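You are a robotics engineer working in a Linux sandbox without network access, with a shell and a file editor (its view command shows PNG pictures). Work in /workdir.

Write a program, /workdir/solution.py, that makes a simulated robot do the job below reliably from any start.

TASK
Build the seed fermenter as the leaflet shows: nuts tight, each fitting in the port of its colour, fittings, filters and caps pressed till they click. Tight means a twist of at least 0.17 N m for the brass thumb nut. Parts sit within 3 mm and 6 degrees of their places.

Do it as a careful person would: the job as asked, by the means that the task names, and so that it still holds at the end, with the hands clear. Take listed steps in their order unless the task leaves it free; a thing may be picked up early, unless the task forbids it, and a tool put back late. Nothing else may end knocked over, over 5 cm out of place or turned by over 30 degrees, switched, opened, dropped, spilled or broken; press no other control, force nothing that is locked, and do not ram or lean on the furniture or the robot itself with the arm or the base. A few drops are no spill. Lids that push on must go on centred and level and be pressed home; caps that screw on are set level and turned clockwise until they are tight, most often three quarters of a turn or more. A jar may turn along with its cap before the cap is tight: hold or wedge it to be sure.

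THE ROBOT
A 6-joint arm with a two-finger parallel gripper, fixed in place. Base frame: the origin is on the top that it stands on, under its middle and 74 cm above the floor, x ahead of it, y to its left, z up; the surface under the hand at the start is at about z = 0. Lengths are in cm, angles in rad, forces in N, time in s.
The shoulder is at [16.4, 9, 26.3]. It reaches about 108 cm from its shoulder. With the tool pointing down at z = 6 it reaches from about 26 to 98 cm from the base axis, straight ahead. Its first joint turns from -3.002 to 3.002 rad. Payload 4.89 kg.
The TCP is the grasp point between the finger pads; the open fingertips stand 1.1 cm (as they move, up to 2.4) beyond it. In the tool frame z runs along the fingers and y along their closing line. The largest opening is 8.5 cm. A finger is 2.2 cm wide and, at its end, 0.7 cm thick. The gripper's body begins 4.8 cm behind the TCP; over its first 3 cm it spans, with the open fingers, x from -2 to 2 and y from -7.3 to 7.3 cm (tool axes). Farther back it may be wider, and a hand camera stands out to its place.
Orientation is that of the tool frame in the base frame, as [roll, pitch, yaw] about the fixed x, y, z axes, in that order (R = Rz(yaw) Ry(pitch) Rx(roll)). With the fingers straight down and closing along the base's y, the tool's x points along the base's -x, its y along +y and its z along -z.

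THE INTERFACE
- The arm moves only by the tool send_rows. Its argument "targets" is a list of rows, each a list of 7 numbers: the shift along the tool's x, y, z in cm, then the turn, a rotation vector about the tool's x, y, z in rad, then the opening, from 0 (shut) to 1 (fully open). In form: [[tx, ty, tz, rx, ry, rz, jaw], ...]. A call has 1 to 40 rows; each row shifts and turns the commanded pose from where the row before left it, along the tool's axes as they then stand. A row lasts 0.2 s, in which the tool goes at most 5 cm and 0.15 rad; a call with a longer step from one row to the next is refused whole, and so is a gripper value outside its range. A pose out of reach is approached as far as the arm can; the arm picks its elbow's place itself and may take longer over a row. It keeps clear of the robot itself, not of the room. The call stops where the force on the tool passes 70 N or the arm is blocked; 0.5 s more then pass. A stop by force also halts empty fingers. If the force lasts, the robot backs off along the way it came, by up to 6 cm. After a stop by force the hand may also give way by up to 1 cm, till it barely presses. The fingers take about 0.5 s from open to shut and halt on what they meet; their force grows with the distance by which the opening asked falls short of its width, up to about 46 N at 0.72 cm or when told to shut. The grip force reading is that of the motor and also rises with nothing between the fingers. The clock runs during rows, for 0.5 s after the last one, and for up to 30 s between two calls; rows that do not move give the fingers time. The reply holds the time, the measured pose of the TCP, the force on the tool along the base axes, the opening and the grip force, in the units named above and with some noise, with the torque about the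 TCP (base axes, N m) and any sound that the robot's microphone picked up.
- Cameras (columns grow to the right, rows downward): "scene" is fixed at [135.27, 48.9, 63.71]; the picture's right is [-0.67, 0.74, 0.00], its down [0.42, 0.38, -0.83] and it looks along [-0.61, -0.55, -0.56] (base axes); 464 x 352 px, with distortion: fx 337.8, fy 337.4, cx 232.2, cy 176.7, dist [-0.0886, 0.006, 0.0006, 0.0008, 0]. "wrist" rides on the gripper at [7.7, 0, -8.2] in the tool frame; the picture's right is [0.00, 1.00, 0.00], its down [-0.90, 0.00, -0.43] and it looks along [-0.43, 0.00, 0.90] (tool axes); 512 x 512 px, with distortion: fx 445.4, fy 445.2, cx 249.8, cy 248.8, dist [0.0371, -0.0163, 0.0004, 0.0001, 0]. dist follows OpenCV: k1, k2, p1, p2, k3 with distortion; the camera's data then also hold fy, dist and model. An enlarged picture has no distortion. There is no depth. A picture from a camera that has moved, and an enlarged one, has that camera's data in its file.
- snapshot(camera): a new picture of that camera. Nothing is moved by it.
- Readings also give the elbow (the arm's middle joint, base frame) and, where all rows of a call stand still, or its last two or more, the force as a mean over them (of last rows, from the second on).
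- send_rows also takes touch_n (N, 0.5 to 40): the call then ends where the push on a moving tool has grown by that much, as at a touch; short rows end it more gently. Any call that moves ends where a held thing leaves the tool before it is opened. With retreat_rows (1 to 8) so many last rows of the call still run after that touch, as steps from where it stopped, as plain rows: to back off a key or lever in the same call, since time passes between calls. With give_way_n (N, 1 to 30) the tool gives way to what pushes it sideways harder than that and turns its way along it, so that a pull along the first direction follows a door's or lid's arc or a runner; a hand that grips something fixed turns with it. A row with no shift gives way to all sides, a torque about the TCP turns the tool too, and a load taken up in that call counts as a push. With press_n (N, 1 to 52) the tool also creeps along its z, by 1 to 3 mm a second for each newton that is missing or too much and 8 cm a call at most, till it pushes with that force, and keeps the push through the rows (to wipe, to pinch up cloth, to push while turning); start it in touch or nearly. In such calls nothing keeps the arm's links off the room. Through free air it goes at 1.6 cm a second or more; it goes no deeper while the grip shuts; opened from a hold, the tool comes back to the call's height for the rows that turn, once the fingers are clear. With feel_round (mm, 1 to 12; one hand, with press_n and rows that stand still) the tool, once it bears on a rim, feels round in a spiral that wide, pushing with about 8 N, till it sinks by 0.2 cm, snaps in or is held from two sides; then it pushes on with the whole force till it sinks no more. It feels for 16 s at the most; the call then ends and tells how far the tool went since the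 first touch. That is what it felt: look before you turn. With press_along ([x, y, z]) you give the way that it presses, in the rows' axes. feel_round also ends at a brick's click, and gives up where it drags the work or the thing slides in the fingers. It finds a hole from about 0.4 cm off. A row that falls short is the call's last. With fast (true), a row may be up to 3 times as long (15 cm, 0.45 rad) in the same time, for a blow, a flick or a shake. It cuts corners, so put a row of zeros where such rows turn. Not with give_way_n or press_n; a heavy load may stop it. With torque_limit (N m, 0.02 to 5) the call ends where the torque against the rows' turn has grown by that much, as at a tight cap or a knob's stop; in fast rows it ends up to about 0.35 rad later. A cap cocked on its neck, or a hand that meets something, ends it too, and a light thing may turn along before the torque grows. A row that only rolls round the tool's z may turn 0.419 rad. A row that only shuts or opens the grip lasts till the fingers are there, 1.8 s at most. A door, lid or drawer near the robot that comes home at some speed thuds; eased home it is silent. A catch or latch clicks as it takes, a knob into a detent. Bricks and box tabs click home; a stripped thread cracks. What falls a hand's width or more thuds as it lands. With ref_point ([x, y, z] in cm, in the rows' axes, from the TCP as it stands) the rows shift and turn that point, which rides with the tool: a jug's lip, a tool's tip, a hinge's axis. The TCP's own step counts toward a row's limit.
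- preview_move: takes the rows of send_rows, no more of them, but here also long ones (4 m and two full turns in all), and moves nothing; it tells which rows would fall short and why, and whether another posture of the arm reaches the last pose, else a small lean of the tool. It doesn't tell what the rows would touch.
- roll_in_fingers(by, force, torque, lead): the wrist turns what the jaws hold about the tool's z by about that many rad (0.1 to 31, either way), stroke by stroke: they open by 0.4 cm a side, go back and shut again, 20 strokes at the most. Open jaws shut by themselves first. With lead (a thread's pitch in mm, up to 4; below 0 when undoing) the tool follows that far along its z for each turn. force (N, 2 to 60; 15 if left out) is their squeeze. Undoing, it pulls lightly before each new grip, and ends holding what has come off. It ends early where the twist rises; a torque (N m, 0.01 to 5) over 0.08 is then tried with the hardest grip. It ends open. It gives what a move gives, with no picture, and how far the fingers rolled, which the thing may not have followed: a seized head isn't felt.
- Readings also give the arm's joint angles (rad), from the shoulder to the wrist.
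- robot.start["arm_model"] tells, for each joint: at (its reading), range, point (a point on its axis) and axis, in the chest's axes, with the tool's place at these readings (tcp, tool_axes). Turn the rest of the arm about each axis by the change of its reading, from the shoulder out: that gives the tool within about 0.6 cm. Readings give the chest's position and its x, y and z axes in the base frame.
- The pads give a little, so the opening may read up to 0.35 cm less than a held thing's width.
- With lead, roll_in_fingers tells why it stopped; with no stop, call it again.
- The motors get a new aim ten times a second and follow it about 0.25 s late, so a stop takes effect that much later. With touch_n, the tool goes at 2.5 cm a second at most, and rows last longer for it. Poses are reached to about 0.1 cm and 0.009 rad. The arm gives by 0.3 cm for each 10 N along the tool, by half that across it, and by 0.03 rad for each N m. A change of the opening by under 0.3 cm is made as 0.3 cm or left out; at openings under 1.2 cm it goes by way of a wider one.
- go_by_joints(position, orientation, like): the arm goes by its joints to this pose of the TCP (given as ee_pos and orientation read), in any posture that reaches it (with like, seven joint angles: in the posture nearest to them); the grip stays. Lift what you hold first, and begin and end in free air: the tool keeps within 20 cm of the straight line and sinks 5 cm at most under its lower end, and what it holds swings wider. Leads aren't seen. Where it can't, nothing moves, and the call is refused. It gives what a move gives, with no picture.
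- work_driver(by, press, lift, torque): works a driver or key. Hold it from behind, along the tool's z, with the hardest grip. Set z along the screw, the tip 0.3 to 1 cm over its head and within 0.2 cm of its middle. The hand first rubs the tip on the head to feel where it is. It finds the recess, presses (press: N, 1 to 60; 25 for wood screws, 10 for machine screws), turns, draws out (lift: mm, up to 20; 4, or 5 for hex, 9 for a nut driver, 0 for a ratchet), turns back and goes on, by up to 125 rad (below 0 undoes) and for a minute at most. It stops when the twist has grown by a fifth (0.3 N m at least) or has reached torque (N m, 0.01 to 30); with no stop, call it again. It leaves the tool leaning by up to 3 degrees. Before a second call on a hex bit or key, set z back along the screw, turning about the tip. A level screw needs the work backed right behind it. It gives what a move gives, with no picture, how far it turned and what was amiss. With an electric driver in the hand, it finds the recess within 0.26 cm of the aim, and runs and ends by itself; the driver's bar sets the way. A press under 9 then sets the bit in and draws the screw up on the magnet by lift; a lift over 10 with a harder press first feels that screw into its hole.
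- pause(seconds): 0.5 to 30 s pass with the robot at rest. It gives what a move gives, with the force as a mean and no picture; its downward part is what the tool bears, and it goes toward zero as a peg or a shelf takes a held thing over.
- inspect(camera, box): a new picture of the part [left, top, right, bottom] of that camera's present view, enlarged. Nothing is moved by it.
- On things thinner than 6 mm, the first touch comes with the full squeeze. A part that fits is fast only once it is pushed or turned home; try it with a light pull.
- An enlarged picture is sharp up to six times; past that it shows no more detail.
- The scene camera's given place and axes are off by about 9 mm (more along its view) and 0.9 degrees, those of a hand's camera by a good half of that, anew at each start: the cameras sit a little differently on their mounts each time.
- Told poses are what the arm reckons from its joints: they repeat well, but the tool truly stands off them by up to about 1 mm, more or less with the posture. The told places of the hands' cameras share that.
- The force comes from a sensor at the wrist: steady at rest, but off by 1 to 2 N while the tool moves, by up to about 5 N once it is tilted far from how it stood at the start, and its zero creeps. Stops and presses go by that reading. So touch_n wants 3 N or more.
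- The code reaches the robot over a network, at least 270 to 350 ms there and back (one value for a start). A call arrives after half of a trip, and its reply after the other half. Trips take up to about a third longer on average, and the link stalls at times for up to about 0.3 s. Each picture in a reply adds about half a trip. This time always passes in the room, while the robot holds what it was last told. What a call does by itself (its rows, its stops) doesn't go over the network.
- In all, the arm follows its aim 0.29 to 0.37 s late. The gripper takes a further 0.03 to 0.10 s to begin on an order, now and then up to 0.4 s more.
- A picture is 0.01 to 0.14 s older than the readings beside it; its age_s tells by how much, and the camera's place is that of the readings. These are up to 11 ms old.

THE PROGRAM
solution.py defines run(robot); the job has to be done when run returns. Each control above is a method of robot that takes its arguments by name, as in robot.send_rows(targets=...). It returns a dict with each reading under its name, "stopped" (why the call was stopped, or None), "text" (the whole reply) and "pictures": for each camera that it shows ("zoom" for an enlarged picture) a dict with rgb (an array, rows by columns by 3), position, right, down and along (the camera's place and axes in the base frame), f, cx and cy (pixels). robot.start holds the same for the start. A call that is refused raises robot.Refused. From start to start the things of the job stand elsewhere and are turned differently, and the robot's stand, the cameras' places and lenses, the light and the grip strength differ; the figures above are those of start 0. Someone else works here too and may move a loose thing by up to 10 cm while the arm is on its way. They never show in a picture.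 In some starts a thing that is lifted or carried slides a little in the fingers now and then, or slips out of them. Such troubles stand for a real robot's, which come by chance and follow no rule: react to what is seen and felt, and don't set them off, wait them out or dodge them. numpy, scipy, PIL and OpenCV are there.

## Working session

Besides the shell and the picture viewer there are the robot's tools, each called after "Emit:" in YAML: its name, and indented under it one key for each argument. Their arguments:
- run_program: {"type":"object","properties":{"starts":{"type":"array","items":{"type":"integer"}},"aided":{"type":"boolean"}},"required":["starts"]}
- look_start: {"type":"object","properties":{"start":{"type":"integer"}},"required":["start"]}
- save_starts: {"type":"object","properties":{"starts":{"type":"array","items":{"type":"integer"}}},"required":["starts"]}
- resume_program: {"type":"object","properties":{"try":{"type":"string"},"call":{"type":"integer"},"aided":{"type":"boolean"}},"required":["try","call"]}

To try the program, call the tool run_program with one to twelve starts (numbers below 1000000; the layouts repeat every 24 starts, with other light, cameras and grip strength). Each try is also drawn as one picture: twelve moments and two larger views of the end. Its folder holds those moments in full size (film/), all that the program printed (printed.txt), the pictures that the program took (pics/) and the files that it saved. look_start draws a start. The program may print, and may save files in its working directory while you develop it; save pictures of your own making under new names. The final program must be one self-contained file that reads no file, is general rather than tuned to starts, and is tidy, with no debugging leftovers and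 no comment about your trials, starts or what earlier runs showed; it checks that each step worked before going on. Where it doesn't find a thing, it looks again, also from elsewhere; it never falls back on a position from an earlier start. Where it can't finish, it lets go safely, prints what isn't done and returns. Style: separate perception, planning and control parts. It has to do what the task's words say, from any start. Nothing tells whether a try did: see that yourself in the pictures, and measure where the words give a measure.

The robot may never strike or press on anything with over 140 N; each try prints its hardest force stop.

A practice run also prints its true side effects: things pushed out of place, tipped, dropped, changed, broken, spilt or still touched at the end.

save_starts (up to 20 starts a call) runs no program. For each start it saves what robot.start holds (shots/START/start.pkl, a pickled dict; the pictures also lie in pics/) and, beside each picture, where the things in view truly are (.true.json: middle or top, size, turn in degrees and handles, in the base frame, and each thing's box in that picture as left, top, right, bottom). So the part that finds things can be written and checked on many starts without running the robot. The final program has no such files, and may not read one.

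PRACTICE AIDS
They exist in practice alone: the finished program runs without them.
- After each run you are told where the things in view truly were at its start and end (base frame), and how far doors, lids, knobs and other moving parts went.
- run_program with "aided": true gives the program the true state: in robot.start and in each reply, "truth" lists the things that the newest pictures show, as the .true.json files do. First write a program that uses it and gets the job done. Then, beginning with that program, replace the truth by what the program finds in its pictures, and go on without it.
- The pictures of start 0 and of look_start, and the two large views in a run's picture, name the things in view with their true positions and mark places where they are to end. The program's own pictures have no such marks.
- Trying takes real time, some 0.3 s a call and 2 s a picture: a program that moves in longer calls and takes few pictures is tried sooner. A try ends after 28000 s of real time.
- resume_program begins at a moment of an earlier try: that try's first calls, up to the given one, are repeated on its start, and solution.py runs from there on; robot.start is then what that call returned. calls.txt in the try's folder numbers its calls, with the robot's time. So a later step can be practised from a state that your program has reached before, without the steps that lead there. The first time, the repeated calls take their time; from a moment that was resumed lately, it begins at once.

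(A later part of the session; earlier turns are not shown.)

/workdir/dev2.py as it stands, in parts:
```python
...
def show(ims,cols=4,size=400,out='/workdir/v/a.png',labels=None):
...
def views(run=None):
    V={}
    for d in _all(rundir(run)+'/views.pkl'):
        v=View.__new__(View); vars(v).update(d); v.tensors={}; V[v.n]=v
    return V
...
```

```bash
cd /workdir && cat src/p5_job.py
```

```text
# ------------------------------------------------------------------------------------------------
# Finding and following the things
# ------------------------------------------------------------------------------------------------

STATIONS = [((73, -1), 0.0, 0.3), ((99, 0), 0.0, 0.3), ((52, -1), 0.0, 0.25), ((48, -20), -1.57, 0.2),
            ((45, 8), -1.57, 0.1), ((80, 10), -1.57, 0.1), ((104, 8), 0.0, 0.4), ((104, -10), 0.0, 0.4),
            ((72, -12), -1.57, 0.3), ((32, 0), 3.14, 0.2), ((60, 6), 1.57, 0.2)]
CALIBRATION_VIEWS = [(PLATE, 24, 2.7, 0.1), (PLATE, 34, 1.5, 0.3), (PLATE, 24, 0.0, 0.5), (PLATE, 36, 0.0, 0.1),
                     (PLATE, 24, -1.5, 0.4), (PLATE, 32, -2.7, 0.1),
                     (VESSEL, 32, -2.1, 0.44), (VESSEL, 36, 0.0, 0.44), (VESSEL, 32, 2.1, 0.44)]
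GOOD_FIT, SURE_FIT = 0.35, 0.6


class Workshop:
    """Keeps track of where the things are, and takes the hand to them."""

    def __init__(self, robot):
        self.arm = Arm(robot)
        self.eye = Eye(robot.start['pictures']['wrist'], self.arm)
        self.things = [Thing(kind) for kind in (*ALL_PARTS, RACK)]
        self.planner = Planner(Linkage(robot.start), self.things)
        self.load = None

    @property
    def base(self):
        """The part by which the fermenter is best seen."""
        return self.thing(PLATE if self.thing(PLATE).mounted else VESSEL)

    def thing(self, kind):
        return next(thing for thing in self.things if thing.kind is kind)

    def near(self, thing, reach=12):
        """The other things that may hide this one."""
        return [other for other in self.things if other is not thing and other.pose is not None
                and norm((other.pose - thing.pose)[:2, 3]) < reach + other.kind.radius]

    def travel(self, goal):
        """Goes to the pose by a clear way."""
        for _ in range(3):
            path = self.planner.route(self.arm.pose, goal, self.arm.opening, self.load)
            stopped = self.arm.follow(path)
            self.check_grip()
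            if stopped:
                raise Trouble(f'the arm was stopped on its way: {stopped}')
            if norm((self.arm.pose - goal)[:3, 3]) < 0.5 and norm(turn_between(self.arm.pose, goal)) < 0.03:
                return
        raise Trouble('the arm does not get there')

    def face(self, point, distance, yaw, slant):
        self.travel(self.planner.viewpoint(point, distance, yaw, slant, self.arm.opening, self.load))

    def look_at(self, thing, margin=0.8):
        kind = thing.kind
        return self.eye.look(thing.middle, np.hypot(kind.radius, (kind.top - max(kind.bottom, 0)) / 3) + margin)

    def identify(self, kind, position):
        """Looks closely at the place. Returns a thing of this kind as it best fits there, and how well it does."""
        thing = Thing(kind, upright(position))
        view, others = self.look_at(thing, 1.0 + 0.25 * kind.radius), self.near(thing)
        span, spread = 0.6 + 0.25 * kind.radius, (3, 3, 0.3, 0.003, 0.003, 0.3 * bool(kind.period))
        fits = [self.eye.fit(kind.shape, upright(position, yaw), [view], spread, (span, span, 0, 0, 0, 0.2), others)
                for yaw in ((0, 0.35, 0.7) if kind is PLATE else (0,))]
        pose, quality = max(fits, key=lambda fit: fit[1])
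        if kind.period:
            pose = self.eye.orient(kind, pose, view, others)
            pose, quality = self.eye.fit(kind.shape, pose, [view], spread, (0.3, 0.3, 0, 0, 0, 0.05), others)
        thing.pose = self.eye.stood_up(pose, view, position[2])
        return thing, quality * min(self.eye.colour_share(view, pose, kind.patch, kind.colour, others) / 0.45, 1)

    def is_explained(self, view, point):
        """Whether the top of a thing that is already known lies on the line of sight through the point."""
        eye = self.eye.camera(view)[:3, 3]
        for thing in self.things:
            if thing.pose is not None and thing.kind is not RACK:
                face = apply(thing.pose, thing.kind.patch[2] * UP)
                if norm(eye + (point - eye) * (face - eye)[2] / (point - eye)[2] - face) < 0.85 * thing.kind.radius + 0.3:
                    return True
        return False

    def rack_slots(self):
        """The places where a fitting may hang: in line with the two probes, whose colours are unmistakable."""
        rack, first, second = (self.thing(kind).pose for kind in (RACK, ACIDITY_PROBE, OXYGEN_PROBE))
        if rack is not None:
            return [apply(rack, (step * RACK_PITCH, 0, RACK_TOP)) for step in range(-3, 4)]
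        if first is None or second is None:
            return []
        along = unit((second - first)[:3, 3])
        return [first[:3, 3] + step * RACK_PITCH * along for step in sorted(range(-5, 7), key=lambda step: abs(step - 2))]

    def note_rack(self):
        """Notes where the rack stands, from the fittings that hang in it."""
        hanging = np.array([thing.pose[:2, 3] for thing in self.things if thing.kind.rest])
        along = np.linalg.svd(hanging - hanging.mean(0))[2][0]
        self.thing(RACK).pose = upright((*hanging.mean(0), self.eye.bench), np.arctan2(along[1], along[0]))

    def stations(self, wanted):
        """Places to look at, with the yaw and slant of the view: the bench all over, and the rack once it turns up."""
        seen = 0
        for (x, y), yaw, slant in STATIONS:
            yield (x, y, 0.0), yaw, slant
            hanging = [thing.pose[:3, 3] for thing in wanted if thing.kind.rest and thing.pose is not None]
            if len(hanging) > seen and any(thing.kind.rest and thing.pose is None for thing in wanted):
                seen = len(hanging)
                yield np.mean(hanging, 0), -1.57, 0.2

    def survey(self, wanted):
        """Looks over the bench, from one place after another, till the wanted things are found."""
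        last_seen = [(thing.pose[:3, 3] * (1, 1, 0), yaw, 0.25) for thing in wanted[:1] if thing.pose is not None
                     for yaw in (0.0, -1.57)]
        feet = {thing: thing.pose[2, 3] if thing.mounted else self.eye.bench + thing.kind.rest for thing in wanted}
        guesses = {thing: [] for thing in wanted}
        for thing in wanted:
            thing.pose = None
        for point, yaw, slant in chain(last_seen, self.stations(wanted)):
            self.face(np.array(point), 46 - 0.6 * point[2], yaw, slant)
            view = self.eye.look()
            self.eye.note_bench(view)
            for thing in wanted:
                if thing.pose is None:
                    guesses[thing] += self.search_view(view, thing, feet[thing])
            if all(thing.pose is not None for thing in wanted):
                return
        for thing in wanted:
            if thing.pose is None and guesses[thing]:
                thing.pose = max(guesses[thing], key=lambda guess: guess[0])[1]
        if any(thing.pose is None for thing in wanted):
            raise Lost('not found: ' + ', '.join(thing.kind.name for thing in wanted if thing.pose is None))

    def search_view(self, view, thing, foot):
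        """Gives the thing its pose if the view surely shows it. Returns the less sure finds as (quality, pose)."""
        kind, eye, guesses = thing.kind, self.eye, []
        places = [place for place in self.rack_slots()
                  if kind.rest and eye.colour_share(view, upright(place), kind.patch, kind.colour) > 0.15]
        if not kind.rest or kind in (ACIDITY_PROBE, OXYGEN_PROBE) or self.thing(RACK).pose is not None:
            places += eye.spot(view, kind, foot)
        places = [place for place in places if eye.sees(view, place, kind.radius)
                  and not self.is_explained(view, place + kind.patch[2] * UP)]
        for place in places[:3]:
            found, quality = self.identify(kind, place)
            if quality > GOOD_FIT and not self.is_explained(view, apply(found.pose, kind.patch[2] * UP)):
                guesses.append((quality, found.pose))
                if quality > SURE_FIT or kind is VESSEL:
                    thing.pose = found.pose
                    break
        return guesses

    def find_again(self, thing):
        """Looks for a thing that is not where it was; what is mounted on it has gone with it."""
        riders = [other for other in self.things if thing.mounted and other.mounted and other is not thing]
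        places = [inverse(thing.pose) @ rider.pose for rider in riders]
        for rider in riders:
            rider.pose = None
        self.survey([thing])
        for rider, place in zip(riders, places):
            rider.pose = thing.pose @ place

    def calibrate(self):
        """Finds the two large parts, and from them how the camera sits on the hand and where the bench is."""
        plate, vessel = self.thing(PLATE), self.thing(VESSEL)
        self.survey([vessel, plate])
        views = {PLATE: [], VESSEL: []}
        for kind, distance, yaw, slant in CALIBRATION_VIEWS:
            self.face(self.thing(kind).middle, distance, yaw, slant)
            views[kind].append(self.look_at(self.thing(kind), 1.5))
        (plate.pose, vessel.pose), quality = self.eye.calibrate([(plate, views[PLATE]), (vessel, views[VESSEL])])
        if quality < GOOD_FIT:
            raise Trouble('the camera could not be calibrated')
        self.eye.bench = (plate.pose[2, 3] + vessel.pose[2, 3]) / 2
        return self.read_ports(views[PLATE])

    def read_ports(self, views):
        """The port of each fitting, by the colours round the ports."""
        plate = self.thing(PLATE)
        shares = [[sum(self.eye.colour_share(view, plate.pose @ frame((x, y, 0)), (0.8, 1.17, PLATE_THICKNESS), kind.colour)
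                       for view in views) for x, y in PORTS] for kind in PORT_FITTINGS]
        return {PORT_FITTINGS[row]: PORTS[column] for row, column in zip(*linear_sum_assignment(shares, maximize=True))}

    def remeasure(self, thing, views, span=0.0, height=0.1, lean=0.0):
        """Fits a thing anew: to the newest view alone, which must show it, and then to all."""
        kind, others = thing.kind, self.near(thing)
        spread = (2, 2, height, lean, lean, 0.2 * bool(kind.period))
        pose, quality = self.eye.fit(kind.shape, thing.pose, views[-1:], spread,
                                     (span, span, 0, 0, 0, 0.1) if span else None, others)
        if quality < GOOD_FIT:
            raise Missing(thing)
        if len(views) > 1:
            pose, _ = self.eye.fit(kind.shape, pose, views, spread, None, others)
        change = levelled(pose) @ inverse(levelled(thing.pose))
        for other in self.things:
            if thing.mounted and other.mounted:
                other.pose = change @ other.pose
        thing.pose = pose

    def gauge(self, thing, seat, view):
        """The pose on its seat, at any height, that best fits the part; None if the view does not show it there."""
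        kind, others = thing.kind, self.near(thing)
        play = 0.03 + 0.01 * kind.radius ** 2
        spread = (play, play, 0.5, 0.02, 0.02, 0.2 * bool(kind.period))
        start = self.eye.orient(kind, seat.pose, view, others) if 0 < kind.period < 6 else seat.pose
        fits = [self.eye.fit(kind.shape, start @ frame(height * UP), [view], spread, (0, 0, 0.15, 0, 0, 0.05), others)
                for height in np.arange(0, min(seat.entry, 1.3), 0.25)]
        fits = [(pose, quality) for pose, quality in fits if seat.height(pose) > -0.2 and quality > GOOD_FIT]
        return max(fits, key=lambda fit: fit[1])[0] if fits else None

    def sits_down(self, thing, seat, allowance):
        """Whether a part that was put on its seat stands within the allowance of it; looks from other sides if in doubt."""
        found = None
        for yaw in (None, 0.0, 2.1, -2.1):
            thing.pose = seat.pose @ frame(min(allowance, 0.6) * UP)
            if yaw is not None:
                self.face(thing.middle, 22, yaw, 0.45)
            pose = self.gauge(thing, seat, self.look_at(thing, 1.0))
            if pose is not None:
                found = thing.pose = pose
                if seat.height(pose) + thing.kind.radius * norm(lean_of(pose)) < allowance:
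                    return True
        if found is None:
            raise Missing(thing)
        thing.pose = found
        return False

    def is_on_seat(self, thing, seat):
        """Whether a thing that left the fingers close over its seat has landed on it."""
        last_seen = thing.pose
        if norm((last_seen - seat.pose)[:2, 3]) > 1.5:
            return False
        try:
            thing.mounted = self.sits_down(thing, seat, max(min(seat.entry, 1.5) - 0.2, 0.3))
        except Missing:
            thing.pose = last_seen
        return thing.mounted

    def check_grip(self):
        """Raises Missing if the fingers have lost their load."""
        if self.load and self.arm.opening < self.load[0].kind.width - 0.6:
            (thing, held), self.load = self.load, None
            thing.pose = self.arm.pose @ held
            raise Missing(thing)

    def measure_load(self):
        """Fits the held thing, which may have slid in the fingers."""
        self.check_grip()
        thing, held = self.load
        kind, shape = thing.kind, thing.kind.whole or thing.kind.shape
        thing.pose = self.arm.pose @ held
        view = self.eye.look(apply(thing.pose, (kind.bottom + kind.top) / 2 * UP),
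                             np.hypot(kind.radius, (kind.top - kind.bottom) / 3) + 0.6)
        axes, pivot = view.tool[:3, :3], apply(view.tool, (0, 0, 1.5))
        spread = (0.1, 0.03, 0.1, 0.003, 0.03, 0.02 * bool(kind.period))
        pose, quality = self.eye.fit(shape, view.tool @ held, [view], spread, None, (), axes, pivot)
        if quality < GOOD_FIT + 0.15:
            spread = (1, 0.05, 1, 0.005, 0.3, 0.05 * bool(kind.period))
            other = self.eye.fit(shape, view.tool @ held, [view], spread, (0.6, 0, 0.6, 0, 0.2, 0), (), axes, pivot)
            pose, quality = max((pose, quality), other, key=lambda fit: fit[1])
        if quality < GOOD_FIT - 0.1:
            raise Trouble(f'the {kind.name} is not seen in the hand')
        thing.pose, self.load = pose, (thing, inverse(view.tool) @ pose)
```

```bash
cd /workdir && cat src/p6_build.py src/devtail.py
```

```text
# ------------------------------------------------------------------------------------------------
# The job
# ------------------------------------------------------------------------------------------------

NUT_TORQUE = 0.25
SEATED = 0.3
ATTEMPTS = 5


class Builder:
    """Puts the parts in their places, in the leaflet's order."""

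    def __init__(self, robot):
        self.shop = Workshop(robot)
        self.arm, self.eye, self.planner = self.shop.arm, self.shop.eye, self.shop.planner
        self.rest_pose = self.arm.pose
        self.ports = self.taken_from = None

    def steps(self):
        """The leaflet, as (what is done, the part, its seat)."""
        thing = self.shop.thing
        vessel, plate = thing(VESSEL), thing(PLATE)

        def on(holder, height, entry, x=0.0, y=0.0):
            return Seat(holder, frame((x, y, height)), entry)

        nuts = [(nut, on(vessel, NUT_SEAT, STUD_TOP - NUT_SEAT, *stud))
                for nut, stud in zip([other for other in self.shop.things if other.kind is NUT], STUDS)]
        return [
            *[(self.thread_on, thing(kind), on(vessel, COLLAR + height, SPINDLE_TOP - COLLAR - height))
              for kind, height in ((TURBINE, 0), (SLEEVE, 2.4), (IMPELLER, 4.4))],
            (self.click_in, thing(SPINDLE_CAP), on(vessel, COLLAR + 6.8, 0.8)),
            (self.lay_on, thing(SEAL), on(vessel, RIM - 0.6, 0.6)),
            (self.lay_on, plate, on(vessel, POST_TOP, STUD_TOP - POST_TOP)),
            *[(self.set_nut, *nut) for nut in nuts],
            *[(self.run_down, *nut) for nut in nuts],
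            *[(self.tighten, *nut) for nut in nuts[::-1] + nuts[:0:-1]],
            *[(self.click_in, thing(kind), on(plate, PLATE_THICKNESS, -kind.bottom, *self.ports[kind]))
              for kind in PORT_FITTINGS],
            (self.click_in, thing(CONDENSER), on(plate, BOSS_TOP, 1.2)),
            *[(self.click_in, thing(kind), on(thing(holder), holder.top - 0.9, 0.9))
              for kind, holder in ((SAMPLE_CAP, SAMPLE_PIPE), (INLET_FILTER, SPARGER), (EXHAUST_FILTER, CONDENSER))]]

    # Taking a part to its seat

    def choose_grasp(self, part, seat):
        """The tool's pose in the part's frame that suits both ends best. Turns the seat to match."""
        lowest = 0.0 if seat.entry < 3 or part.kind.rest else max(seat.entry - 3.8, 0)
        choice = self.planner.grasp(part, seat.pose, (lowest, lowest + 1.5, seat.entry + HOVER), self.arm.roll)
        if choice is None:
            raise Trouble(f'there is no way to take the {part.kind.name}')
        seat.local = seat.local @ upright((0, 0, 0), choice[1])
        return choice[0]

    def pick(self, part, grasp):
        shop, arm, kind = self.shop, self.arm, part.kind
        arm.grip(kind.width + 2 * PLAY)
        shop.travel(moved(part.pose @ grasp, APPROACH * UP))
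        views = [shop.look_at(part, 1.2)]
        shop.remeasure(part, views, 1.0)
        arm.settle(moved(part.pose @ grasp, (kind.top - kind.grip + 0.6) * UP))
        if arm.follow([part.pose @ grasp], 0.4, touch_n=6):
            raise Missing(part)
        views.append(shop.look_at(part, 0.5))
        shop.remeasure(part, views, 0.3, 0.3)
        arm.grip(0)
        if abs(arm.opening - kind.width + 0.15) > 0.4:
            raise Missing(part)
        shop.load = part, inverse(views[-1].tool) @ part.pose
        self.taken_from = Seat(Thing(kind, part.pose), np.eye(4), max(-kind.bottom, 0))
        arm.shift(max(2.5, 1.5 - kind.bottom) * UP, 1.0)
        shop.measure_load()

    def tool_over(self, seat, height):
        """The tool's pose that holds the load this high over the seat."""
        return seat.pose @ frame(height * UP) @ inverse(self.shop.load[1])

    def load_height(self, seat):
        self.shop.check_grip()
        return seat.height(self.arm.pose @ self.shop.load[1])

    def line_up(self, seat):
        """Brings the load just over the seat, till a picture shows the two in line."""
        part = self.shop.load[0]
        for _ in range(3):
            self.arm.settle(self.tool_over(seat, seat.entry + 0.6))
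            self.shop.measure_load()
            error = inverse(seat.pose) @ part.pose
            if norm(apply(error, part.kind.bottom * UP)[:2]) < 0.07 and norm(lean_of(error)) < 0.012:
                break

    def fetch(self, part, seat):
        """Picks the part up and lines it up over its seat. The plate would hide the vessel, which is seen first."""
        shop = self.shop
        if part.kind is PLATE:
            shop.face(shop.base.middle, 30, 0.0, 0.3)
            shop.remeasure(shop.base, [shop.look_at(shop.base)], 1.0)
        self.pick(part, self.choose_grasp(part, seat))
        shop.travel(self.tool_over(seat, seat.entry + HOVER))
        shop.measure_load()
        if part.kind is not PLATE:
            mouth = apply(seat.pose, (seat.entry + part.kind.bottom - 1) * UP)
            is_bare = not any(thing.mounted and thing.kind.rest for thing in shop.things)
            lean = 0.02 * (shop.base.kind is PLATE and is_bare)
            shop.remeasure(shop.base, [self.eye.look(mouth, 3), self.eye.look()], 1.0, 0.1, lean)
        self.line_up(seat)

    def lower(self, seat, height, touch=6):
        """Lowers the load to this height over the seat, or till it touches. Returns the height that it got to."""
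        now = self.load_height(seat)
        is_over = now > seat.entry + 0.3
        goal = self.tool_over(seat, height) if is_over else moved(self.arm.pose, (height - now) * seat.pose[:3, 2])
        self.arm.follow([goal], 0.2 if now - height < 3.2 else 0.4, touch_n=touch)
        return self.load_height(seat)

    def insert(self, seat, height):
        """Lowers the load to this height over the seat. Where it catches, the hand yields, and then feels for the hole."""
        arm, caught_at = self.arm, np.inf
        arm.clicked = False
        for _ in range(5):
            now = self.load_height(seat)
            if now > height + 0.2 and not arm.clicked:
                now = self.lower(seat, height)
            if now < height + 0.2 or arm.clicked:
                return
            if now < caught_at - 0.3:
                arm.press(12, min(now - height - 0.15, 0.3))
            else:
                arm.feel_in()
            caught_at = now
        arm.shift((seat.entry + 1 - self.load_height(seat)) * UP, 1.0)
        raise Trouble(f'the {self.shop.load[0].kind.name} does not go into its place')

    def let_go(self):
        part, held = self.shop.load
        self.shop.load, part.pose = None, self.arm.pose @ held
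        self.arm.grip(part.kind.width + 0.8)
        self.arm.shift(APPROACH * UP, 1.5)

    def check_seated(self, part, seat, allowance=SEATED):
        part.mounted = False
        part.mounted = self.shop.sits_down(part, seat, allowance)
        if not part.mounted:
            raise Trouble(f'the {part.kind.name} does not sit down')

    # The kinds of step

    def thread_on(self, part, seat):
        """Takes a part down the spindle as far as the hand goes into the vessel, and lets it slide home."""
        if not part.mounted:
            self.fetch(part, seat)
            self.insert(seat, seat.entry - 0.8)
            stack = [self.shop.thing(kind) for kind in (TURBINE, SLEEVE, IMPELLER)]
            heights = np.arange(self.load_height(seat) - 0.2, 0, -0.2)
            clear = [self.planner.room_over(self.tool_over(seat, height), [0], part.kind.width + 0.8, stack) > 0.3
                     for height in heights] + [False]
            if clear[0]:
                self.lower(seat, heights[np.argmin(clear) - 1], 8)
            self.let_go()
        self.check_seated(part, seat)

    def lay_on(self, part, seat):
        if not part.mounted:
            self.fetch(part, seat)
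            if seat.entry > 1:
                self.insert(seat, seat.entry - 0.8)
            self.lower(seat, -0.2, 5)
            self.let_go()
        self.check_seated(part, seat)

    def click_in(self, part, seat):
        """Presses a part home: in the grip as far as that holds, and then from above."""
        arm = self.arm
        if not part.mounted:
            self.fetch(part, seat)
            if seat.entry > 3:
                self.insert(seat, seat.entry - 0.8)
            self.insert(seat, 0.25)
            arm.press(26)
            self.let_go()
            self.check_seated(part, seat, SEATED if arm.clicked else 2 * SEATED)
        if not arm.clicked:
            self.press_from_above(part)
            self.check_seated(part, seat)
        if not arm.clicked:
            raise Trouble(f'the {part.kind.name} does not click')

    def press_from_above(self, part):
        arm = self.arm
        arm.grip(0)
        pose = self.planner.stance(apply(part.pose, (part.kind.top + fingertip(0)) * UP), 0, [part], arm.roll)
        self.shop.travel(moved(pose, 1.5 * UP))
        arm.settle(moved(pose, 0.4 * UP))
        arm.follow([moved(pose, -0.4 * UP)], 0.15, touch_n=4)
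        arm.press(52)
        arm.shift(2 * UP)
        arm.grip(part.kind.width + 0.8)

    def set_nut(self, nut, seat):
        if not nut.mounted:
            self.fetch(nut, seat)
            self.insert(seat, 0.55)
            self.let_go()
        self.check_seated(nut, seat, 0.8)

    def spin(self, nut, seat, strokes):
        """Turns the nut by so many long strokes with a light grip, or till it resists."""
        arm, shop = self.arm, self.shop
        if not nut.mounted:
            self.set_nut(nut, seat)
        arm.grip(NUT.width + 0.9)
        shop.travel(self.planner.stance(nut.middle + APPROACH * UP, arm.opening, [nut], -WRIST_SWING))
        shop.remeasure(shop.base, [self.eye.look()], 0.5, 0.1, 0.02)
        arm.twist(-WRIST_SWING - arm.roll)
        place = apply(seat.pose, seat.height(nut.pose) * UP + holding(NUT, 0, 0, 0)[:3, 3])
        pose = frame(place, heading(yaw_of(arm.pose @ frame(axes=DOWNWARD))))
        arm.settle(moved(pose, 1.6 * UP))
        if arm.follow([pose], 0.4, touch_n=6):
            raise Trouble('the fingers do not get round a nut')
        for _ in range(strokes):
            arm.grip(NUT.width - 0.2)
            resisted = arm.twist(2 * WRIST_SWING, THREAD_PITCH, torque_limit=0.08)
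            arm.grip(NUT.width + 0.9)
            if resisted:
                return
            arm.twist(-WRIST_SWING - arm.roll)

    def run_down(self, nut, seat):
        """Brings a nut down to just over the plate, which one nut alone would tip."""
        self.spin(nut, seat, round((seat.height(nut.pose) - 0.12) / THREAD_PITCH))
        self.arm.shift(APPROACH * UP)
        self.check_seated(nut, seat, 0.8)

    def tighten(self, nut, seat):
        self.spin(nut, seat, 6)
        is_tight = self.arm.tighten(NUT_TORQUE)
        self.arm.shift(APPROACH * UP)
        self.check_seated(nut, seat, 0.8)
        if not is_tight or seat.height(nut.pose) > SEATED:
            raise Trouble('a nut does not get tight')

    # Going through the job

    def free_hand(self):
        """Lifts the hand clear, and puts what it holds back where it was taken from."""
        shop, arm = self.shop, self.arm
        shop.check_grip()
        if shop.load:
            arm.shift(max(3, 1.5 - shop.load[0].kind.bottom) * UP, 1.0)
            shop.travel(self.tool_over(self.taken_from, self.taken_from.entry + HOVER))
            self.line_up(self.taken_from)
            if self.taken_from.entry:
                self.insert(self.taken_from, 0.3)
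            self.lower(self.taken_from, -0.3, 5)
            self.let_go()
        else:
            arm.grip(min(max(arm.opening, 1.5) + 0.8, FULL_OPENING))
            arm.shift(APPROACH * UP, 1.5)

    def recover(self, trouble, part=None, seat=None):
        """Frees the hand, and looks again for whatever has gone astray: first on its seat, if it was let go there."""
        astray = [trouble.thing] if isinstance(trouble, Missing) else []
        try:
            self.free_hand()
        except Missing as dropped:
            astray.append(dropped.thing)
        for thing in astray:
            self.arm.grip(FULL_OPENING)
            if not (thing is part and self.shop.is_on_seat(part, seat)):
                self.shop.find_again(thing)

    def attempt(self, action, *arguments):
        for left in reversed(range(ATTEMPTS)):
            try:
                return action(*arguments)
            except Trouble as trouble:
                if isinstance(trouble, Lost) or not left:
                    raise
                self.recover(trouble, *arguments)

    def prepare(self):
        self.arm.grip(FULL_OPENING)
        self.ports = self.shop.calibrate()
        self.shop.thing(VESSEL).mounted = True
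        self.shop.survey([thing for thing in self.shop.things if thing.pose is None and thing.kind is not RACK])
        self.shop.note_rack()

    def build(self):
        steps = None
        try:
            self.attempt(self.prepare)
            steps = self.steps()
            while steps:
                self.attempt(*steps[0])
                steps.pop(0)
            print('The fermenter is built.')
        except Trouble as trouble:
            left = ', '.join(dict.fromkeys(part.kind.name for _, part, _ in steps)) if steps else 'all parts'
            print(f'Stopped, as {trouble}. Not done: {left}.')
        try:
            self.free_hand()
            self.shop.travel(moved(self.rest_pose, 5 * UP))
        except Trouble as trouble:
            print(f'The hand could not be taken clear: {trouble}.')


def run(robot):
    Builder(robot).build()


# ================= DEV ONLY =================
import pickle, time, json, os, glob, traceback
np.set_printoptions(suppress=True, linewidth=200, precision=3)
LOG = open('log.txt', 'a')
DEV = dict(calls=0, views=[], fits=[], t0=time.time(), job=None)
CFG = json.load(open('/workdir/cfg.json'))
def log(*a): print(f"[{DEV['calls']}|{time.time() - DEV['t0']:.0f}]", *a, file=LOG, flush=True)
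def p6(T): return np.r_[T[:3, 3], np.degrees(lean_of(T)[:2]), np.degrees(yaw_of(T))]
def d6(a, b): return np.r_[(b - a)[:3, 3], np.degrees(turn_between(a, b))]
def shape_name(s): return next((k.name for k in ALL_PARTS if s in (k.shape, k.whole)), '?')
class Spy:
    def __init__(s, robot): s.robot, s.start, s.Refused = robot, robot.start, robot.Refused
    def __getattr__(s, name):
        def call(**kw):
            r = getattr(s.robot, name)(**kw); DEV['calls'] += 1
            if r.get('truth'): DEV['truth'] = r['truth']; DEV.setdefault('all', {}).update({(t['name'], round(t['centre'][0] / 3), round(t['centre'][1] / 3)): t for t in r['truth'] if 'centre' in t})
            if name in ('inspect', 'snapshot') and 'heard' in r['text']: log('    heard in picture', r['text'].partition('heard')[2][:40])
            if name not in ('inspect', 'snapshot'):
                opts = {k: v for k, v in kw.items() if k not in ('targets', 'press_along')}
                rows = np.array(kw.get('targets', [[0] * 7]))
                extra = [l for l in r['text'].split('\n') if l.split(':')[0] not in ('t', 'ee_pos', 'orientation', 'force', 'ft_torque', 'opening', 'grip_force', 'joint angles', 'elbow', 'chest position', 'chest axes', 'mean force', "joints allow a turn about the tool's z of") and l.strip()]
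                if opts or extra or r['stopped'] or CFG.get('all') or abs(r['force'][2]) > 5:
                    log('   ', name, len(rows), rows[:, :3].sum(0), opts, '-> z %.2f' % r['ee_pos'][2], 'F', r.get('mean force', r['force']), 'T', r['ft_torque'], 'o', r['opening'], 'g', r['grip_force'], (r['stopped'] or '')[:70], [e for e in extra if not e.startswith('stopped')] or '')
            return r
        return call
def patch(cls, name):
    old = getattr(cls, name)
    def deco(f):
        setattr(cls, name, lambda *a, **k: f(old, *a, **k))
    return deco
@patch(Eye, 'look')
def _(old, s, *a, **k):
    v = old(s, *a, **k); v.n = DEV['calls']
    pickle.dump(dict(rgb=v.rgb, opening=v.opening, focal=v.focal, centre=v.centre, size=v.size, tool=v.tool, n=v.n, mount=s.mount, bench_colour=s.bench_colour, bench=s.bench), open('views.pkl', 'ab'))
    return v
@patch(Eye, 'fit')
def _(old, s, shape, pose, views, spread, spans=None, others=(), *a, **k):
    P, q = old(s, shape, pose, views, spread, spans, others, *a, **k)
    pickle.dump(dict(name=shape_name(shape), whole=any(k.whole is shape for k in ALL_PARTS), start=pose, pose=P, q=q, views=[v.n for v in views], others=[(o.kind.name, o.pose) for o in others], mount=s.mount), open('fits.pkl', 'ab'))
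    DEV.setdefault('qs', []).append(q)
    if not DEV.get('quiet'): log('    fit', shape_name(shape), [v.n for v in views], 'q %.2f' % q, 'd', d6(pose, P), 'at', p6(P))
    return P, q
@patch(Workshop, 'identify')
def _(old, s, kind, position, *a):
    DEV['quiet'] = True; t, q = old(s, kind, position, *a); DEV['quiet'] = False
    d = [norm(np.array(x['centre'][:2]) - t.pose[:2, 3]) for x in DEV.get('all', {}).values() if kind.name in x['name']]
    log('  identify', kind.name, position[:2], '->', t.pose[:2, 3], 'q %.2f' % q, 'off %.1f' % min(d) if d else ''); return t, q
@patch(Eye, 'calibrate')
def _(old, s, *a):
    DEV['quiet'] = True; poses, q = old(s, *a); DEV['quiet'] = False
    log('  calibrate', d6(np.eye(4), inverse(MOUNT) @ s.mount), [p6(p) for p in poses], 'q %.2f' % q); return poses, q
@patch(Builder, 'choose_grasp')
def _(old, s, thing, *a):
    t = time.time(); r = old(s, thing, *a); T = thing.pose @ r
    log('  grasp', thing.kind.name, 'yaw %.0f tilt %.0f' % (np.degrees(np.arctan2(-T[0, 1], T[1, 1])), np.degrees(np.arccos(min(1, -T[2, 2])))), '%.1fs' % (time.time() - t)); return r
@patch(Workshop, 'gauge')
def _(old, s, thing, seat, view):
    DEV['quiet'] = True; DEV['qs'] = []; r = old(s, thing, seat, view); DEV['quiet'] = False
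    tr = [(t['centre'], t.get('foot_top_z'), t.get('tilt')) for t in DEV.get('truth', []) if thing.kind.name.split()[-1] in t['name'] and 'centre' in t and norm(np.array(t['centre'][:2]) - thing.pose[:2, 3]) < 1.5]
    log('  gauge', thing.kind.name, 'None' if r is None else '%.2f lean %.1f' % (seat.height(r), np.degrees(norm(lean_of(r)))), 'q', np.array(DEV['qs']).round(2), tr or ''); return r
@patch(Builder, 'lower')
def _(old, s, seat, height, *a):
    r = old(s, seat, height, *a); log('  lower to %.2f got %.2f' % (height, r)); return r
@patch(Trouble, '__init__')
def _(old, s, *a): old(s, *a); log('!! TROUBLE', *a)
class Halt(BaseException): pass
def checkpoint(job, tag):
    sh = job.shop
    st = dict(things=[{k: v for k, v in vars(t).items() if k != 'kind'} for t in sh.things], eye={k: v for k, v in vars(job.eye).items() if k not in ('robot', 'arm')},
              arm={k: v for k, v in vars(job.arm).items() if k not in ('robot', 'reply')}, ports={k.name: v for k, v in job.ports.items()},
              load=sh.load and (sh.things.index(sh.load[0]), sh.load[1]), start=DEV['start'], tag=tag, step=DEV.get('step', 0), taken_from=job.taken_from and job.taken_from.pose)
    pickle.dump(st, open('ck%04d.pkl' % DEV['calls'], 'wb')); log('== CHECKPOINT', tag, 'real %.0fs' % (time.time() - DEV['t0']), 't', job.arm.reply['t'])
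@patch(Builder, 'attempt')
def _(old, s, action, *a):
    if not a: return None if DEV.get('state') else old(s, action)
    DEV['step'] = DEV.get('step', -1) + 1
    if DEV['step'] < DEV.get('state', {}).get('step', 0) or DEV['step'] in CFG.get('skip', []): return
    checkpoint(s, '%d %s %s' % (DEV['step'], action.__name__, a[0].kind.name))
    if CFG.get('stop') == DEV['step']: raise Halt()
    return old(s, action, *a)
@patch(Builder, '__init__')
def _(old, s, robot):
    st = DEV.get('state')
    if st: now, robot.start = robot.start, st['start']
    old(s, robot); DEV['job'] = s
    if st:
        for t, d in zip(s.shop.things, st['things']): vars(t).update(d)
        vars(s.eye).update(st['eye']); s.arm.reply = now; vars(s.arm).update(st['arm'])
        s.ports = {k: st['ports'][k.name] for k in PORT_FITTINGS}
        s.shop.load = st['load'] and (s.shop.things[st['load'][0]], st['load'][1])
_run = run
def run(robot):
    robot = Spy(robot); DEV['start'] = robot.start
    for f in glob.glob('/workdir/shots/*/start.pkl'):
        n = f.split('/')[-2]
        if n in CFG and np.allclose(pickle.load(open(f, 'rb'))['pictures']['scene']['position'], robot.start['pictures']['scene']['position']): CFG.update(CFG[n])
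    if robot.start['t'] > 0:
        run_no, call = CFG['resume']
        DEV['state'] = pickle.load(open('/workdir/runs/' + run_no + '/ck%04d.pkl' % call, 'rb')); DEV['start'] = DEV['state']['start']; DEV['calls'] = call
    try:
        if CFG.get('script'):
            job = Builder(robot); exec(open('/workdir/' + CFG['script']).read(), {**globals(), 'job': job, 'robot': robot})
        else: _run(robot)
    except Halt: log('halted')
    except Exception: log(''.join(l for l in traceback.format_exc().splitlines(True) if '^^' not in l and 'old' not in l)[-900:]); print('EXC')
    log('TRUTH', [(t['name'], t.get('centre')) for t in DEV.get('truth', [])])
    log('END real %.0fs' % (time.time() - DEV['t0']))
```

```bash
cd /workdir && cat dev2.py lg.sh build.sh ed.py x2.py; W=190 ./lg.sh 24_7 | awk -F'[[|]' '$2>=195 && $2<=225'
```

```text
import pickle,glob,time,os,sys,json
import numpy as np,cv2
np.set_printoptions(suppress=True,linewidth=200,precision=3)
for f in sorted(glob.glob('/workdir/src/p[0-9]*.py')): exec(compile(open(f).read(),f,'exec'))
def last(k=1): return sorted(glob.glob('/workdir/runs/*'))[-k]
def rundir(run=None): return last() if run is None else glob.glob('/workdir/runs/%03d_*'%run)[0] if isinstance(run,int) else '/workdir/runs/%03d_start%d'%run if isinstance(run,tuple) else run
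def load(run=None): return pickle.load(open(rundir(run)+'/shots.pkl','rb'))
def show(ims,cols=4,size=400,out='/workdir/v/a.png',labels=None):
    rows=(len(ims)+cols-1)//cols
    M=np.zeros((rows*size,cols*size,3),np.uint8)
    for k,i in enumerate(ims):
        if isinstance(i,dict): i=i['rgb']
        if hasattr(i,'rgb'): i=i.rgb
        s=size/max(i.shape[:2]); i=cv2.resize(np.ascontiguousarray(i),None,fx=s,fy=s,interpolation=cv2.INTER_AREA if s<1 else cv2.INTER_CUBIC)[:size,:size].copy()
        if labels: cv2.putText(i,str(labels[k]),(3,14),0,0.45,(255,255,0),1)
        M[k//cols*size:k//cols*size+i.shape[0],k%cols*size:k%cols*size+i.shape[1]]=i
    cv2.imwrite(out,M[...,::-1])
def overlay(eye,shape,pose,view,others=()):
    s=Sight(view,shape,lambda x:np.linalg.inv(eye.camera(view))@pose,eye.veil(view,others))
    im=cv2.resize(view.rgb,None,fx=2,fy=2,interpolation=cv2.INTER_CUBIC)
    if s.linearise(np.zeros(1)):
        o,w=s.offsets(0.02)
        for u,o,w,sc in zip(s.at,o,w,s.scale):
            cv2.circle(im,tuple(np.round((u*2+0.5)*8).astype(int)),20,(0,255,0) if w>0.3 and abs(o)<max(1.3/sc,0.02) else (255,0,255),-1,cv2.LINE_AA,3)
    return im
def _all(path):
    out=[]
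    with open(path,'rb') as f:
        while True:
            try: out.append(pickle.load(f))
            except EOFError: return out
def views(run=None):
    V={}
    for d in _all(rundir(run)+'/views.pkl'):
        v=View.__new__(View); vars(v).update(d); v.tensors={}; V[v.n]=v
    return V
def fits(run=None): return _all(rundir(run)+'/fits.pkl')
KIND={k.name:k for k in (*ALL_PARTS,RACK)}
def eye_for(v):
    e=Eye.__new__(Eye); e.mount=v.mount; e.bench=v.bench; e.bench_colour=v.bench_colour; return e
def show_fits(run,ns,cols=4,size=480):
    V=views(run); ims=[];L=[]
    for n in ns:
        F=[f for f in fits(run) if n in f['views'] and f['name'] in KIND]; v=V[n]
        if not F: ims.append(v.rgb); L.append(str(n)); continue
        f=F[-1] if len(F)<4 else max(F,key=lambda f:f['q']); e=eye_for(v); e.mount=f['mount']
        ims.append(overlay(e,KIND[f['name']].whole if f.get('whole') else KIND[f['name']].shape,f['pose'],v,[Thing(KIND[k],p) for k,p in f['others']])); L.append('%d %s %.2f'%(n,f['name'],f['q']))
    show(ims,cols,size,labels=L)
def job_at(run,call):
    st=pickle.load(open(rundir(run)+'/ck%04d.pkl'%call,'rb'))
    class R: start=st['start']
    s=Builder(R)
    for t, d in zip(s.shop.things, st['things']): vars(t).update(d)
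    vars(s.eye).update(st['eye']); vars(s.arm).update(st['arm'])
    s.ports = {k: st['ports'][k.name] for k in PORT_FITTINGS}
    s.shop.load = st['load'] and (s.shop.things[st['load'][0]], st['load'][1])
    return s
#!/bin/bash
# lg.sh run[_start] [grep pattern] : compact log
cd /workdir; r=${1%%_*}; s=${1#*_}; [ "$s" = "$1" ] && s='*'
for d in runs/$(printf %03d $r)_start$s; do echo "## $d"
grep -E "${2:-.}" $d/log.txt | sed -E 's/ +/ /g; s/\[ /[/g; s/ \]/]/g' | cut -c1-${W:-230}; done
#!/bin/bash
# build.sh [final] | build.sh '{"stop":"sleeve","resume":[10,120],"script":"x.py"}'
cd /workdir
if [ "$1" = final ]; then cat src/p[0-9]*.py > solution.py; else cat src/p[0-9]*.py src/devtail.py > solution.py; echo "${1:-{\}}" > cfg.json; fi
python3 -m py_compile solution.py && rm -rf __pycache__
def sub(path, old, new, count=1):
    path='/workdir/src/'+path; s=open(path).read()
    assert old in s, (path, old[:60])
    open(path,'w').write(s.replace(old,new) if count==0 else s.replace(old,new,count))
def between(path, a, b, new):
    """replace from the start of a up to (not including) b"""
    path='/workdir/src/'+path; s=open(path).read()
    i=s.index(a); j=s.index(b,i+1) if b else len(s)
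    open(path,'w').write(s[:i]+new+s[j:])
# drop parts all over the bench, then take pictures of them
shop, arm, eye, P = job.shop, job.arm, job.eye, job.planner
rng = np.random.default_rng(CFG.get('seed', 0))
job.prepare()
steps = job.steps()
spots = [(44, 10), (52, 4), (60, 12), (42, 0), (57, -3), (85, 10), (72, 13), (50, 13), (35, 6), (88, 0), (62, 3), (80, 12)]
for name, spot in zip(CFG['drop'], spots):
    part = shop.thing(next(k for k in ALL_PARTS if k.name == name))
    seat = next(s for _, p, s in steps if p is part)
    try:
        job.pick(part, job.choose_grasp(part, seat))
        for _ in range(30):
            goal = frame((*spot, rng.uniform(18, 24) - min(part.kind.bottom, 0) / 2), heading(rng.uniform(-3, 3), rng.uniform(0, 0.6)))
            if P.room_over(goal, [0], 3, [part]) > 3: break
        shop.travel(goal)
        shop.load = None; arm.jaw = 0.7
        arm.send([(rng.uniform(-1, 1), rng.uniform(-1, 1), 0, 0, 0, 0)] * 4)
        log('DROPPED', name, spot)
        part.pose = upright((*spot, 0))
    except Trouble as t: log('drop failed', name, t); shop.load = None
arm.grip(FULL_OPENING)
shop.travel(moved(job.rest_pose, 5 * UP))
DEV['step'] = 0; checkpoint(job, 'dropped')
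seen = {}
for (x, y), yaw, slant in STATIONS[:3] + STATIONS[4:6]:
    shop.face(np.array([x, y, 0.0]), 46, yaw, slant)
    v = eye.look(); truth = [t for t in DEV['truth'] if 'centre' in t and any(n in t['name'] or n.split()[0] in t['name'].split() and n.split()[-1] in t['name'] for n in CFG['drop'])]
    pickle.dump(('station', v.n, DEV['truth']), open('drops.pkl', 'ab'))
    for t in truth:
        c = np.array(t['centre'])
        if eye.sees(v, c, 1):
            z = eye.look(c + rng.normal(0, 0.2, 3), max(t['size']) * 0.6 + 1.5); seen[t['name'], round(c[0]), round(c[1])] = t
            pickle.dump(('zoom', z.n, t), open('drops.pkl', 'ab'))
for t in seen.values():
    log('LIES', t['name'], t['centre'], t['tilt'])
    for yaw in (0.3, -1.6):
        shop.face(np.array(t['centre']), 26, yaw, 0.45)
        z = eye.look(np.array(t['centre']), max(t['size']) * 0.6 + 1.2); pickle.dump(('near', z.n, t), open('drops.pkl', 'ab'))
[195|266] fit head plate [195] q 0.88 d [0.055 0.014 0.024 0.009 0.002 0.004] at [69.41 -0.764 12.83 -0.003 -0.115 175.835]
[195|266] fit head plate [194, 195] q 0.90 d [0.003 0.004 -0.004 0.002 -0.026 0.006] at [69.413 -0.76 12.826 -0.005 -0.088 175.841]
[197|269] fit thumb nut [197] q 0.69 d [0.025 0.003 -0.023 -0.02 -0.14 -0.] at [68.955 -7.384 15.606 -0.056 0.138 0.485]
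[198|273] send_rows 6 [0.03 -0.01 1.05] {'touch_n': 6} -> z 17.58 F [0.8, 0.0, 1.2] T [-0.05, 0.13, 0.02] o 2.36 g 62.7 stopped in row 6: the force on the tool changed by as much as was aske
[198|273] lower to 0.55 got 0.59
[201|276] gauge thumb nut 0.58 lean 0.5 q [0.27 0.67 0.68 0.68] [([68.8, -7.3, 15.4], [14.6, 16.3], 0)]
[201|276] == CHECKPOINT 7 set_nut thumb nut real 276s t 304.1
[201|278] grasp thumb nut yaw -5 tilt 0 2.2s
[204|282] fit thumb nut [204] q 0.64 d [0.08 -0.055 -0.006 0. 0. 0.] at [57.465 2.047 -0.011 0. 0. 0.]
[205|284] send_rows 4 [-0.11 -0.03 3.22] {} -> z 5.34 F [-0.6, -0.5, 16.3] T [-0.02, -0.71, 0.02] o 3.64 g 0.1 
[206|286] send_rows 7 [0.3 0.02 2.38] {'touch_n': 6} -> z 5.41 F [-1.7, -0.7, 4.7] T [0.15, -0.3, 0.02] o 3.64 g 0.1 stopped in row 3: the force on the tool changed by as much as was aske 
[206|286] !! TROUBLE the thumb nut is not where it was
[212|303] identify thumb nut [57.387 2.008] -> [57.375 2.024] q 0.72 off 0.1
[212|306] grasp thumb nut yaw -0 tilt 0 2.2s
[215|309] fit thumb nut [215] q 0.63 d [0.087 0.021 -0.021 0. 0. 0.] at [57.462 2.046 -0.026 0. 0. 0.]
[216|311] send_rows 4 [-0.1 -0.04 3.26] {} -> z 5.34 F [-1.1, -0.6, 15.5] T [-0.05, -0.8, 0.04] o 3.64 g 0.0 
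[217|313] send_rows 7 [0.29 0.04 2.39] {'touch_n': 6} -> z 5.41 F [-1.6, 0.8, 4.6] T [-0.08, -0.35, 0.03] o 3.64 g 0.1 stopped in row 3: the force on the tool changed by as much as was aske 
[217|313] !! TROUBLE the thumb nut is not where it was
[223|329] identify thumb nut [57.309 1.986] -> [57.366 2.02] q 0.74 off 0.1
[223|331] grasp thumb nut yaw -0 tilt 0 1.5s
```

```bash
cd /workdir && ls runs/024_start7 runs/024_start7/film | head -60; cat runs/024_start7/printed.txt | tail -5; sed -n 200,208p runs/024_start7/calls.txt | cut -c1-200; W=190 ./lg.sh 24_0 | awk -F'[[|]' '$2>=70 && $2<=135' | grep -v identify | head -60
```

```text
runs/024_start7:
calls.txt
ck0053.pkl
ck0073.pkl
ck0097.pkl
ck0117.pkl
ck0143.pkl
ck0162.pkl
ck0182.pkl
ck0201.pkl
film
film.png
fits.pkl
log.txt
pics
printed.txt
solution.py
views.pkl

runs/024_start7/film:
00_0s.png
01_24s.png
02_46s.png
03_69s.png
04_95s.png
05_115s.png
06_146s.png
07_174s.png
08_219s.png
09_276s.png
10_328s.png
11_399s.png
Stopped, as the thumb nut is not where it was. Not done: thumb nut, blanking bung, acidity probe, oxygen probe, temperature sensor, air sparger, sample pipe, condenser, sample cap, inlet filter, exhaust filter.
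200 304.1 s send_rows
201 304.5 s inspect
202 308.3 s send_rows
203 310.9 s send_rows
204 311.2 s inspect
205 313.3 s send_rows
206 314.7 s send_rows
207 316.8 s send_rows
208 318.6 s send_rows
[71|88] send_rows 4 [-3.868 2.506 0.] {} -> z 22.03 F [1.1, 0.1, 0.2] T [-0.01, 0.17, 0.01] o 5.92 g 0.1 ['heard: thud']
[71|88] DROPPED spindle cap (44, 10)
[71|88] grasp sleeve yaw -75 tilt 0 0.4s
[74|91] fit sleeve [74] q 0.99 d [0.013 0.023 0.001 0. 0. 0.] at [86.008 1.727 0.133 0. 0. 0.]
[76|92] send_rows 4 [0. 0. 1.49] {'touch_n': 6} -> z 3.72 F [0.5, -0.2, 0.3] T [0.03, 0.09, 0.0] o 2.72 g 0.1 
[77|93] fit sleeve [77] q 0.98 d [-0.031 0.017 0.003 0. 0. 0.] at [85.977 1.745 0.137 0. 0. 0.]
[77|93] fit sleeve [74, 77] q 0.90 d [0.029 -0.048 -0.062 0. 0. 0.] at [86.006 1.697 0.074 0. 0. 0.]
[80|96] fit sleeve [80] q 0.90 d [-0.025 0.048 0.037 0.237 0.051 0.] at [86.002 1.744 2.632 -0.236 -0.045 -0.004]
[82|102] send_rows 4 [0.349 3.481 0.] {} -> z 23.70 F [1.8, -0.2, -0.8] T [0.04, 0.25, -0.06] o 5.96 g 0.1 ['heard: thud']
[82|102] DROPPED sleeve (52, 4)
[82|102] grasp thumb nut yaw 35 tilt 0 0.4s
[85|105] fit thumb nut [85] q 0.00 d [-0.071 0.158 0. 0. 0. 0.] at [63.867 12.268 0.132 0. 0. 0.]
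[85|105] !! TROUBLE the thumb nut is not where it was
[85|105] drop failed thumb nut the thumb nut is not where it was
[85|106] grasp inlet filter yaw 30 tilt 0 0.4s
[88|108] fit inlet filter [88] q 0.70 d [0.281 -0.19 -0.057 0. 0. 0.] at [57.328 6.9 0.075 0. 0. 0.]
[90|110] send_rows 8 [0.05 -0.01 2.8] {'touch_n': 6} -> z 3.35 F [1.0, 0.3, -0.1] T [-0.04, 0.16, 0.03] o 3.64 g 0.0 
[91|110] fit inlet filter [91] q 0.68 d [-0.019 0.017 0.028 0. 0. 0.] at [57.309 6.917 0.103 0. 0. 0.]
[91|110] fit inlet filter [88, 91] q 0.65 d [-0.001 -0.009 0.004 0. 0. 0.] at [57.308 6.908 0.107 0. 0. 0.]
[92|116] !! TROUBLE the inlet filter is not where it was
[92|116] drop failed inlet filter the inlet filter is not where it was
[92|116] grasp blanking bung yaw -35 tilt 0 0.8s
[95|123] fit blanking bung [95] q 0.76 d [-0.047 0.036 -0.025 0. 0. 0.] at [60.971 -22.975 9.257 0. 0. 0.]
[97|129] send_rows 7 [0.09 -0.04 2.46] {'touch_n': 6} -> z 12.28 F [0.8, 0.4, 0.0] T [-0.07, 0.13, 0.01] o 2.92 g 0.1 
[98|130] fit blanking bung [98] q 0.67 d [0.027 0.046 0.061 0. 0. 0.] at [60.997 -22.93 9.317 0. 0. 0.]
[98|130] fit blanking bung [95, 98] q 0.57 d [0.001 -0. -0.02 0. 0. 0.] at [60.998 -22.93 9.298 0. 0. 0.]
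[99|133] !! TROUBLE the blanking bung is not where it was
[99|133] drop failed blanking bung the blanking bung is not where it was
[99|134] grasp turbine yaw -7 tilt 0 0.3s
[102|144] fit turbine [102] q 0.74 d [-0.051 0.047 0.012 0. 0. -0.045] at [92.562 2.251 0.144 0. 0. -6.664]
[104|147] send_rows 4 [0. -0.01 1.24] {'touch_n': 6} -> z 4.45 F [0.8, 0.0, 0.3] T [-0.01, 0.14, 0.01] o 2.8 g 3.3 
[105|148] fit turbine [105] q 0.69 d [-0.032 -0.001 -0.007 0. 0. 0.008] at [92.531 2.25 0.136 0. 0. -6.655]
[105|148] fit turbine [102, 105] q 0.72 d [0.08 -0.009 -0.094 0. 0. -0.026] at [92.61 2.241 0.042 0. 0. -6.681]
[106|150] !! TROUBLE the turbine is not where it was
[106|150] drop failed turbine the turbine is not where it was
[106|150] grasp impeller yaw -3 tilt 5 0.5s
[109|154] fit impeller [109] q 0.84 d [-0.127 0.069 -0.012 0. 0. -0.082] at [98.072 8.617 0.12 0. 0. 36.453]
[111|157] send_rows 3 [0.15 0.01 1.16] {'touch_n': 6} -> z 4.51 F [0.5, 0.6, 1.1] T [-0.08, 0.11, -0.01] o 2.96 g 13.3 
[112|158] fit impeller [112] q 0.62 d [-0.006 0.005 0.022 0. 0. 0.186] at [98.066 8.621 0.141 0. 0. 36.639]
[112|158] fit impeller [109, 112] q 0.74 d [-0.005 -0.002 0.004 0. 0. -0.129] at [98.061 8.62 0.145 0. 0. 36.51]
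[113|160] !! TROUBLE the impeller is not where it was
[113|160] drop failed impeller the impeller is not where it was
[113|160] grasp sample cap yaw -0 tilt 0 0.4s
[116|168] fit sample cap [116] q 0.82 d [0.004 0.001 -0.003 0. 0. 0.] at [54.058 12.045 0.129 0. 0. 0.]
[118|171] send_rows 5 [-0.07 0.03 1.86] {'touch_n': 6} -> z 3.61 F [0.9, 0.3, -0.1] T [-0.05, 0.14, 0.02] o 2.96 g 13.0 stopped in row 5: the force on the tool changed by as much as was aske
[118|171] !! TROUBLE the sample cap is not where it was
[118|171] drop failed sample cap the sample cap is not where it was
[118|172] grasp temperature sensor yaw -40 tilt 0 0.4s
[121|176] fit temperature sensor [121] q 0.86 d [-0.009 0.011 -0.006 0. 0. 0.] at [43.684 -19.716 9.276 0. 0. 0.]
[123|178] send_rows 9 [-0.05 -0.05 3.46] {'touch_n': 6} -> z 12.49 F [1.1, -0.2, 0.1] T [0.02, 0.18, 0.02] o 2.88 g 0.0 
[124|179] fit temperature sensor [124] q 0.90 d [0.022 -0.023 -0.083 0. 0. 0.] at [43.706 -19.739 9.193 0. 0. 0.]
[124|179] fit temperature sensor [121, 124] q 0.88 d [0.001 0. 0.003 0. 0. 0.] at [43.707 -19.739 9.196 0. 0. 0.]
[127|184] fit temperature sensor [127] q 0.69 d [0.011 0.018 -0.022 0.176 0.107 -0.] at [43.665 -19.741 18.523 -0.173 -0.123 0.001]
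[129|190] send_rows 4 [-3.731 1.837 0.] {} -> z 25.54 F [0.4, 0.0, 2.0] T [-0.05, 0.23, -0.04] o 5.96 g 0.1 ["out of reach, approached as far as the arm can: row 4 (row 4: the arm would meet
[129|190] DROPPED temperature sensor (35, 6)
[129|190] grasp exhaust filter yaw -140 tilt 0 0.4s
[132|193] fit exhaust filter [132] q 0.00 d [0. 0. 0. 0. 0. 0.] at [49.551 3.305 0.132 0. 0. 0.]
[132|193] !! TROUBLE the exhaust filter is not where it was
[132|193] drop failed exhaust filter the exhaust filter is not where it was
[134|196] == CHECKPOINT dropped real 196s t 235.2
```

```bash
cd /workdir && python3 -c "
from dev2 import *
V=views((24,0))
ns=[85,88,91,95,98,102,105,109,112,116,132]
show([V[n] for n in ns],4,380,labels=['%d o%.2f'%(n,V[n].opening) for n in ns])
"; ls runs/024_start0/film; sed -n 88,96p runs/024_start0/calls.txt
```

```text
00_0s.png
01_20s.png
02_48s.png
03_67s.png
04_87s.png
05_106s.png
06_135s.png
07_169s.png
08_198s.png
09_235s.png
10_294s.png
11_331s.png
88 136.9 s inspect
89 138.9 s send_rows
90 141.5 s send_rows
91 141.8 s inspect
92 148.3 s send_rows
93 151.1 s send_rows
94 155.1 s send_rows
95 155.4 s inspect
96 157.5 s send_rows
```

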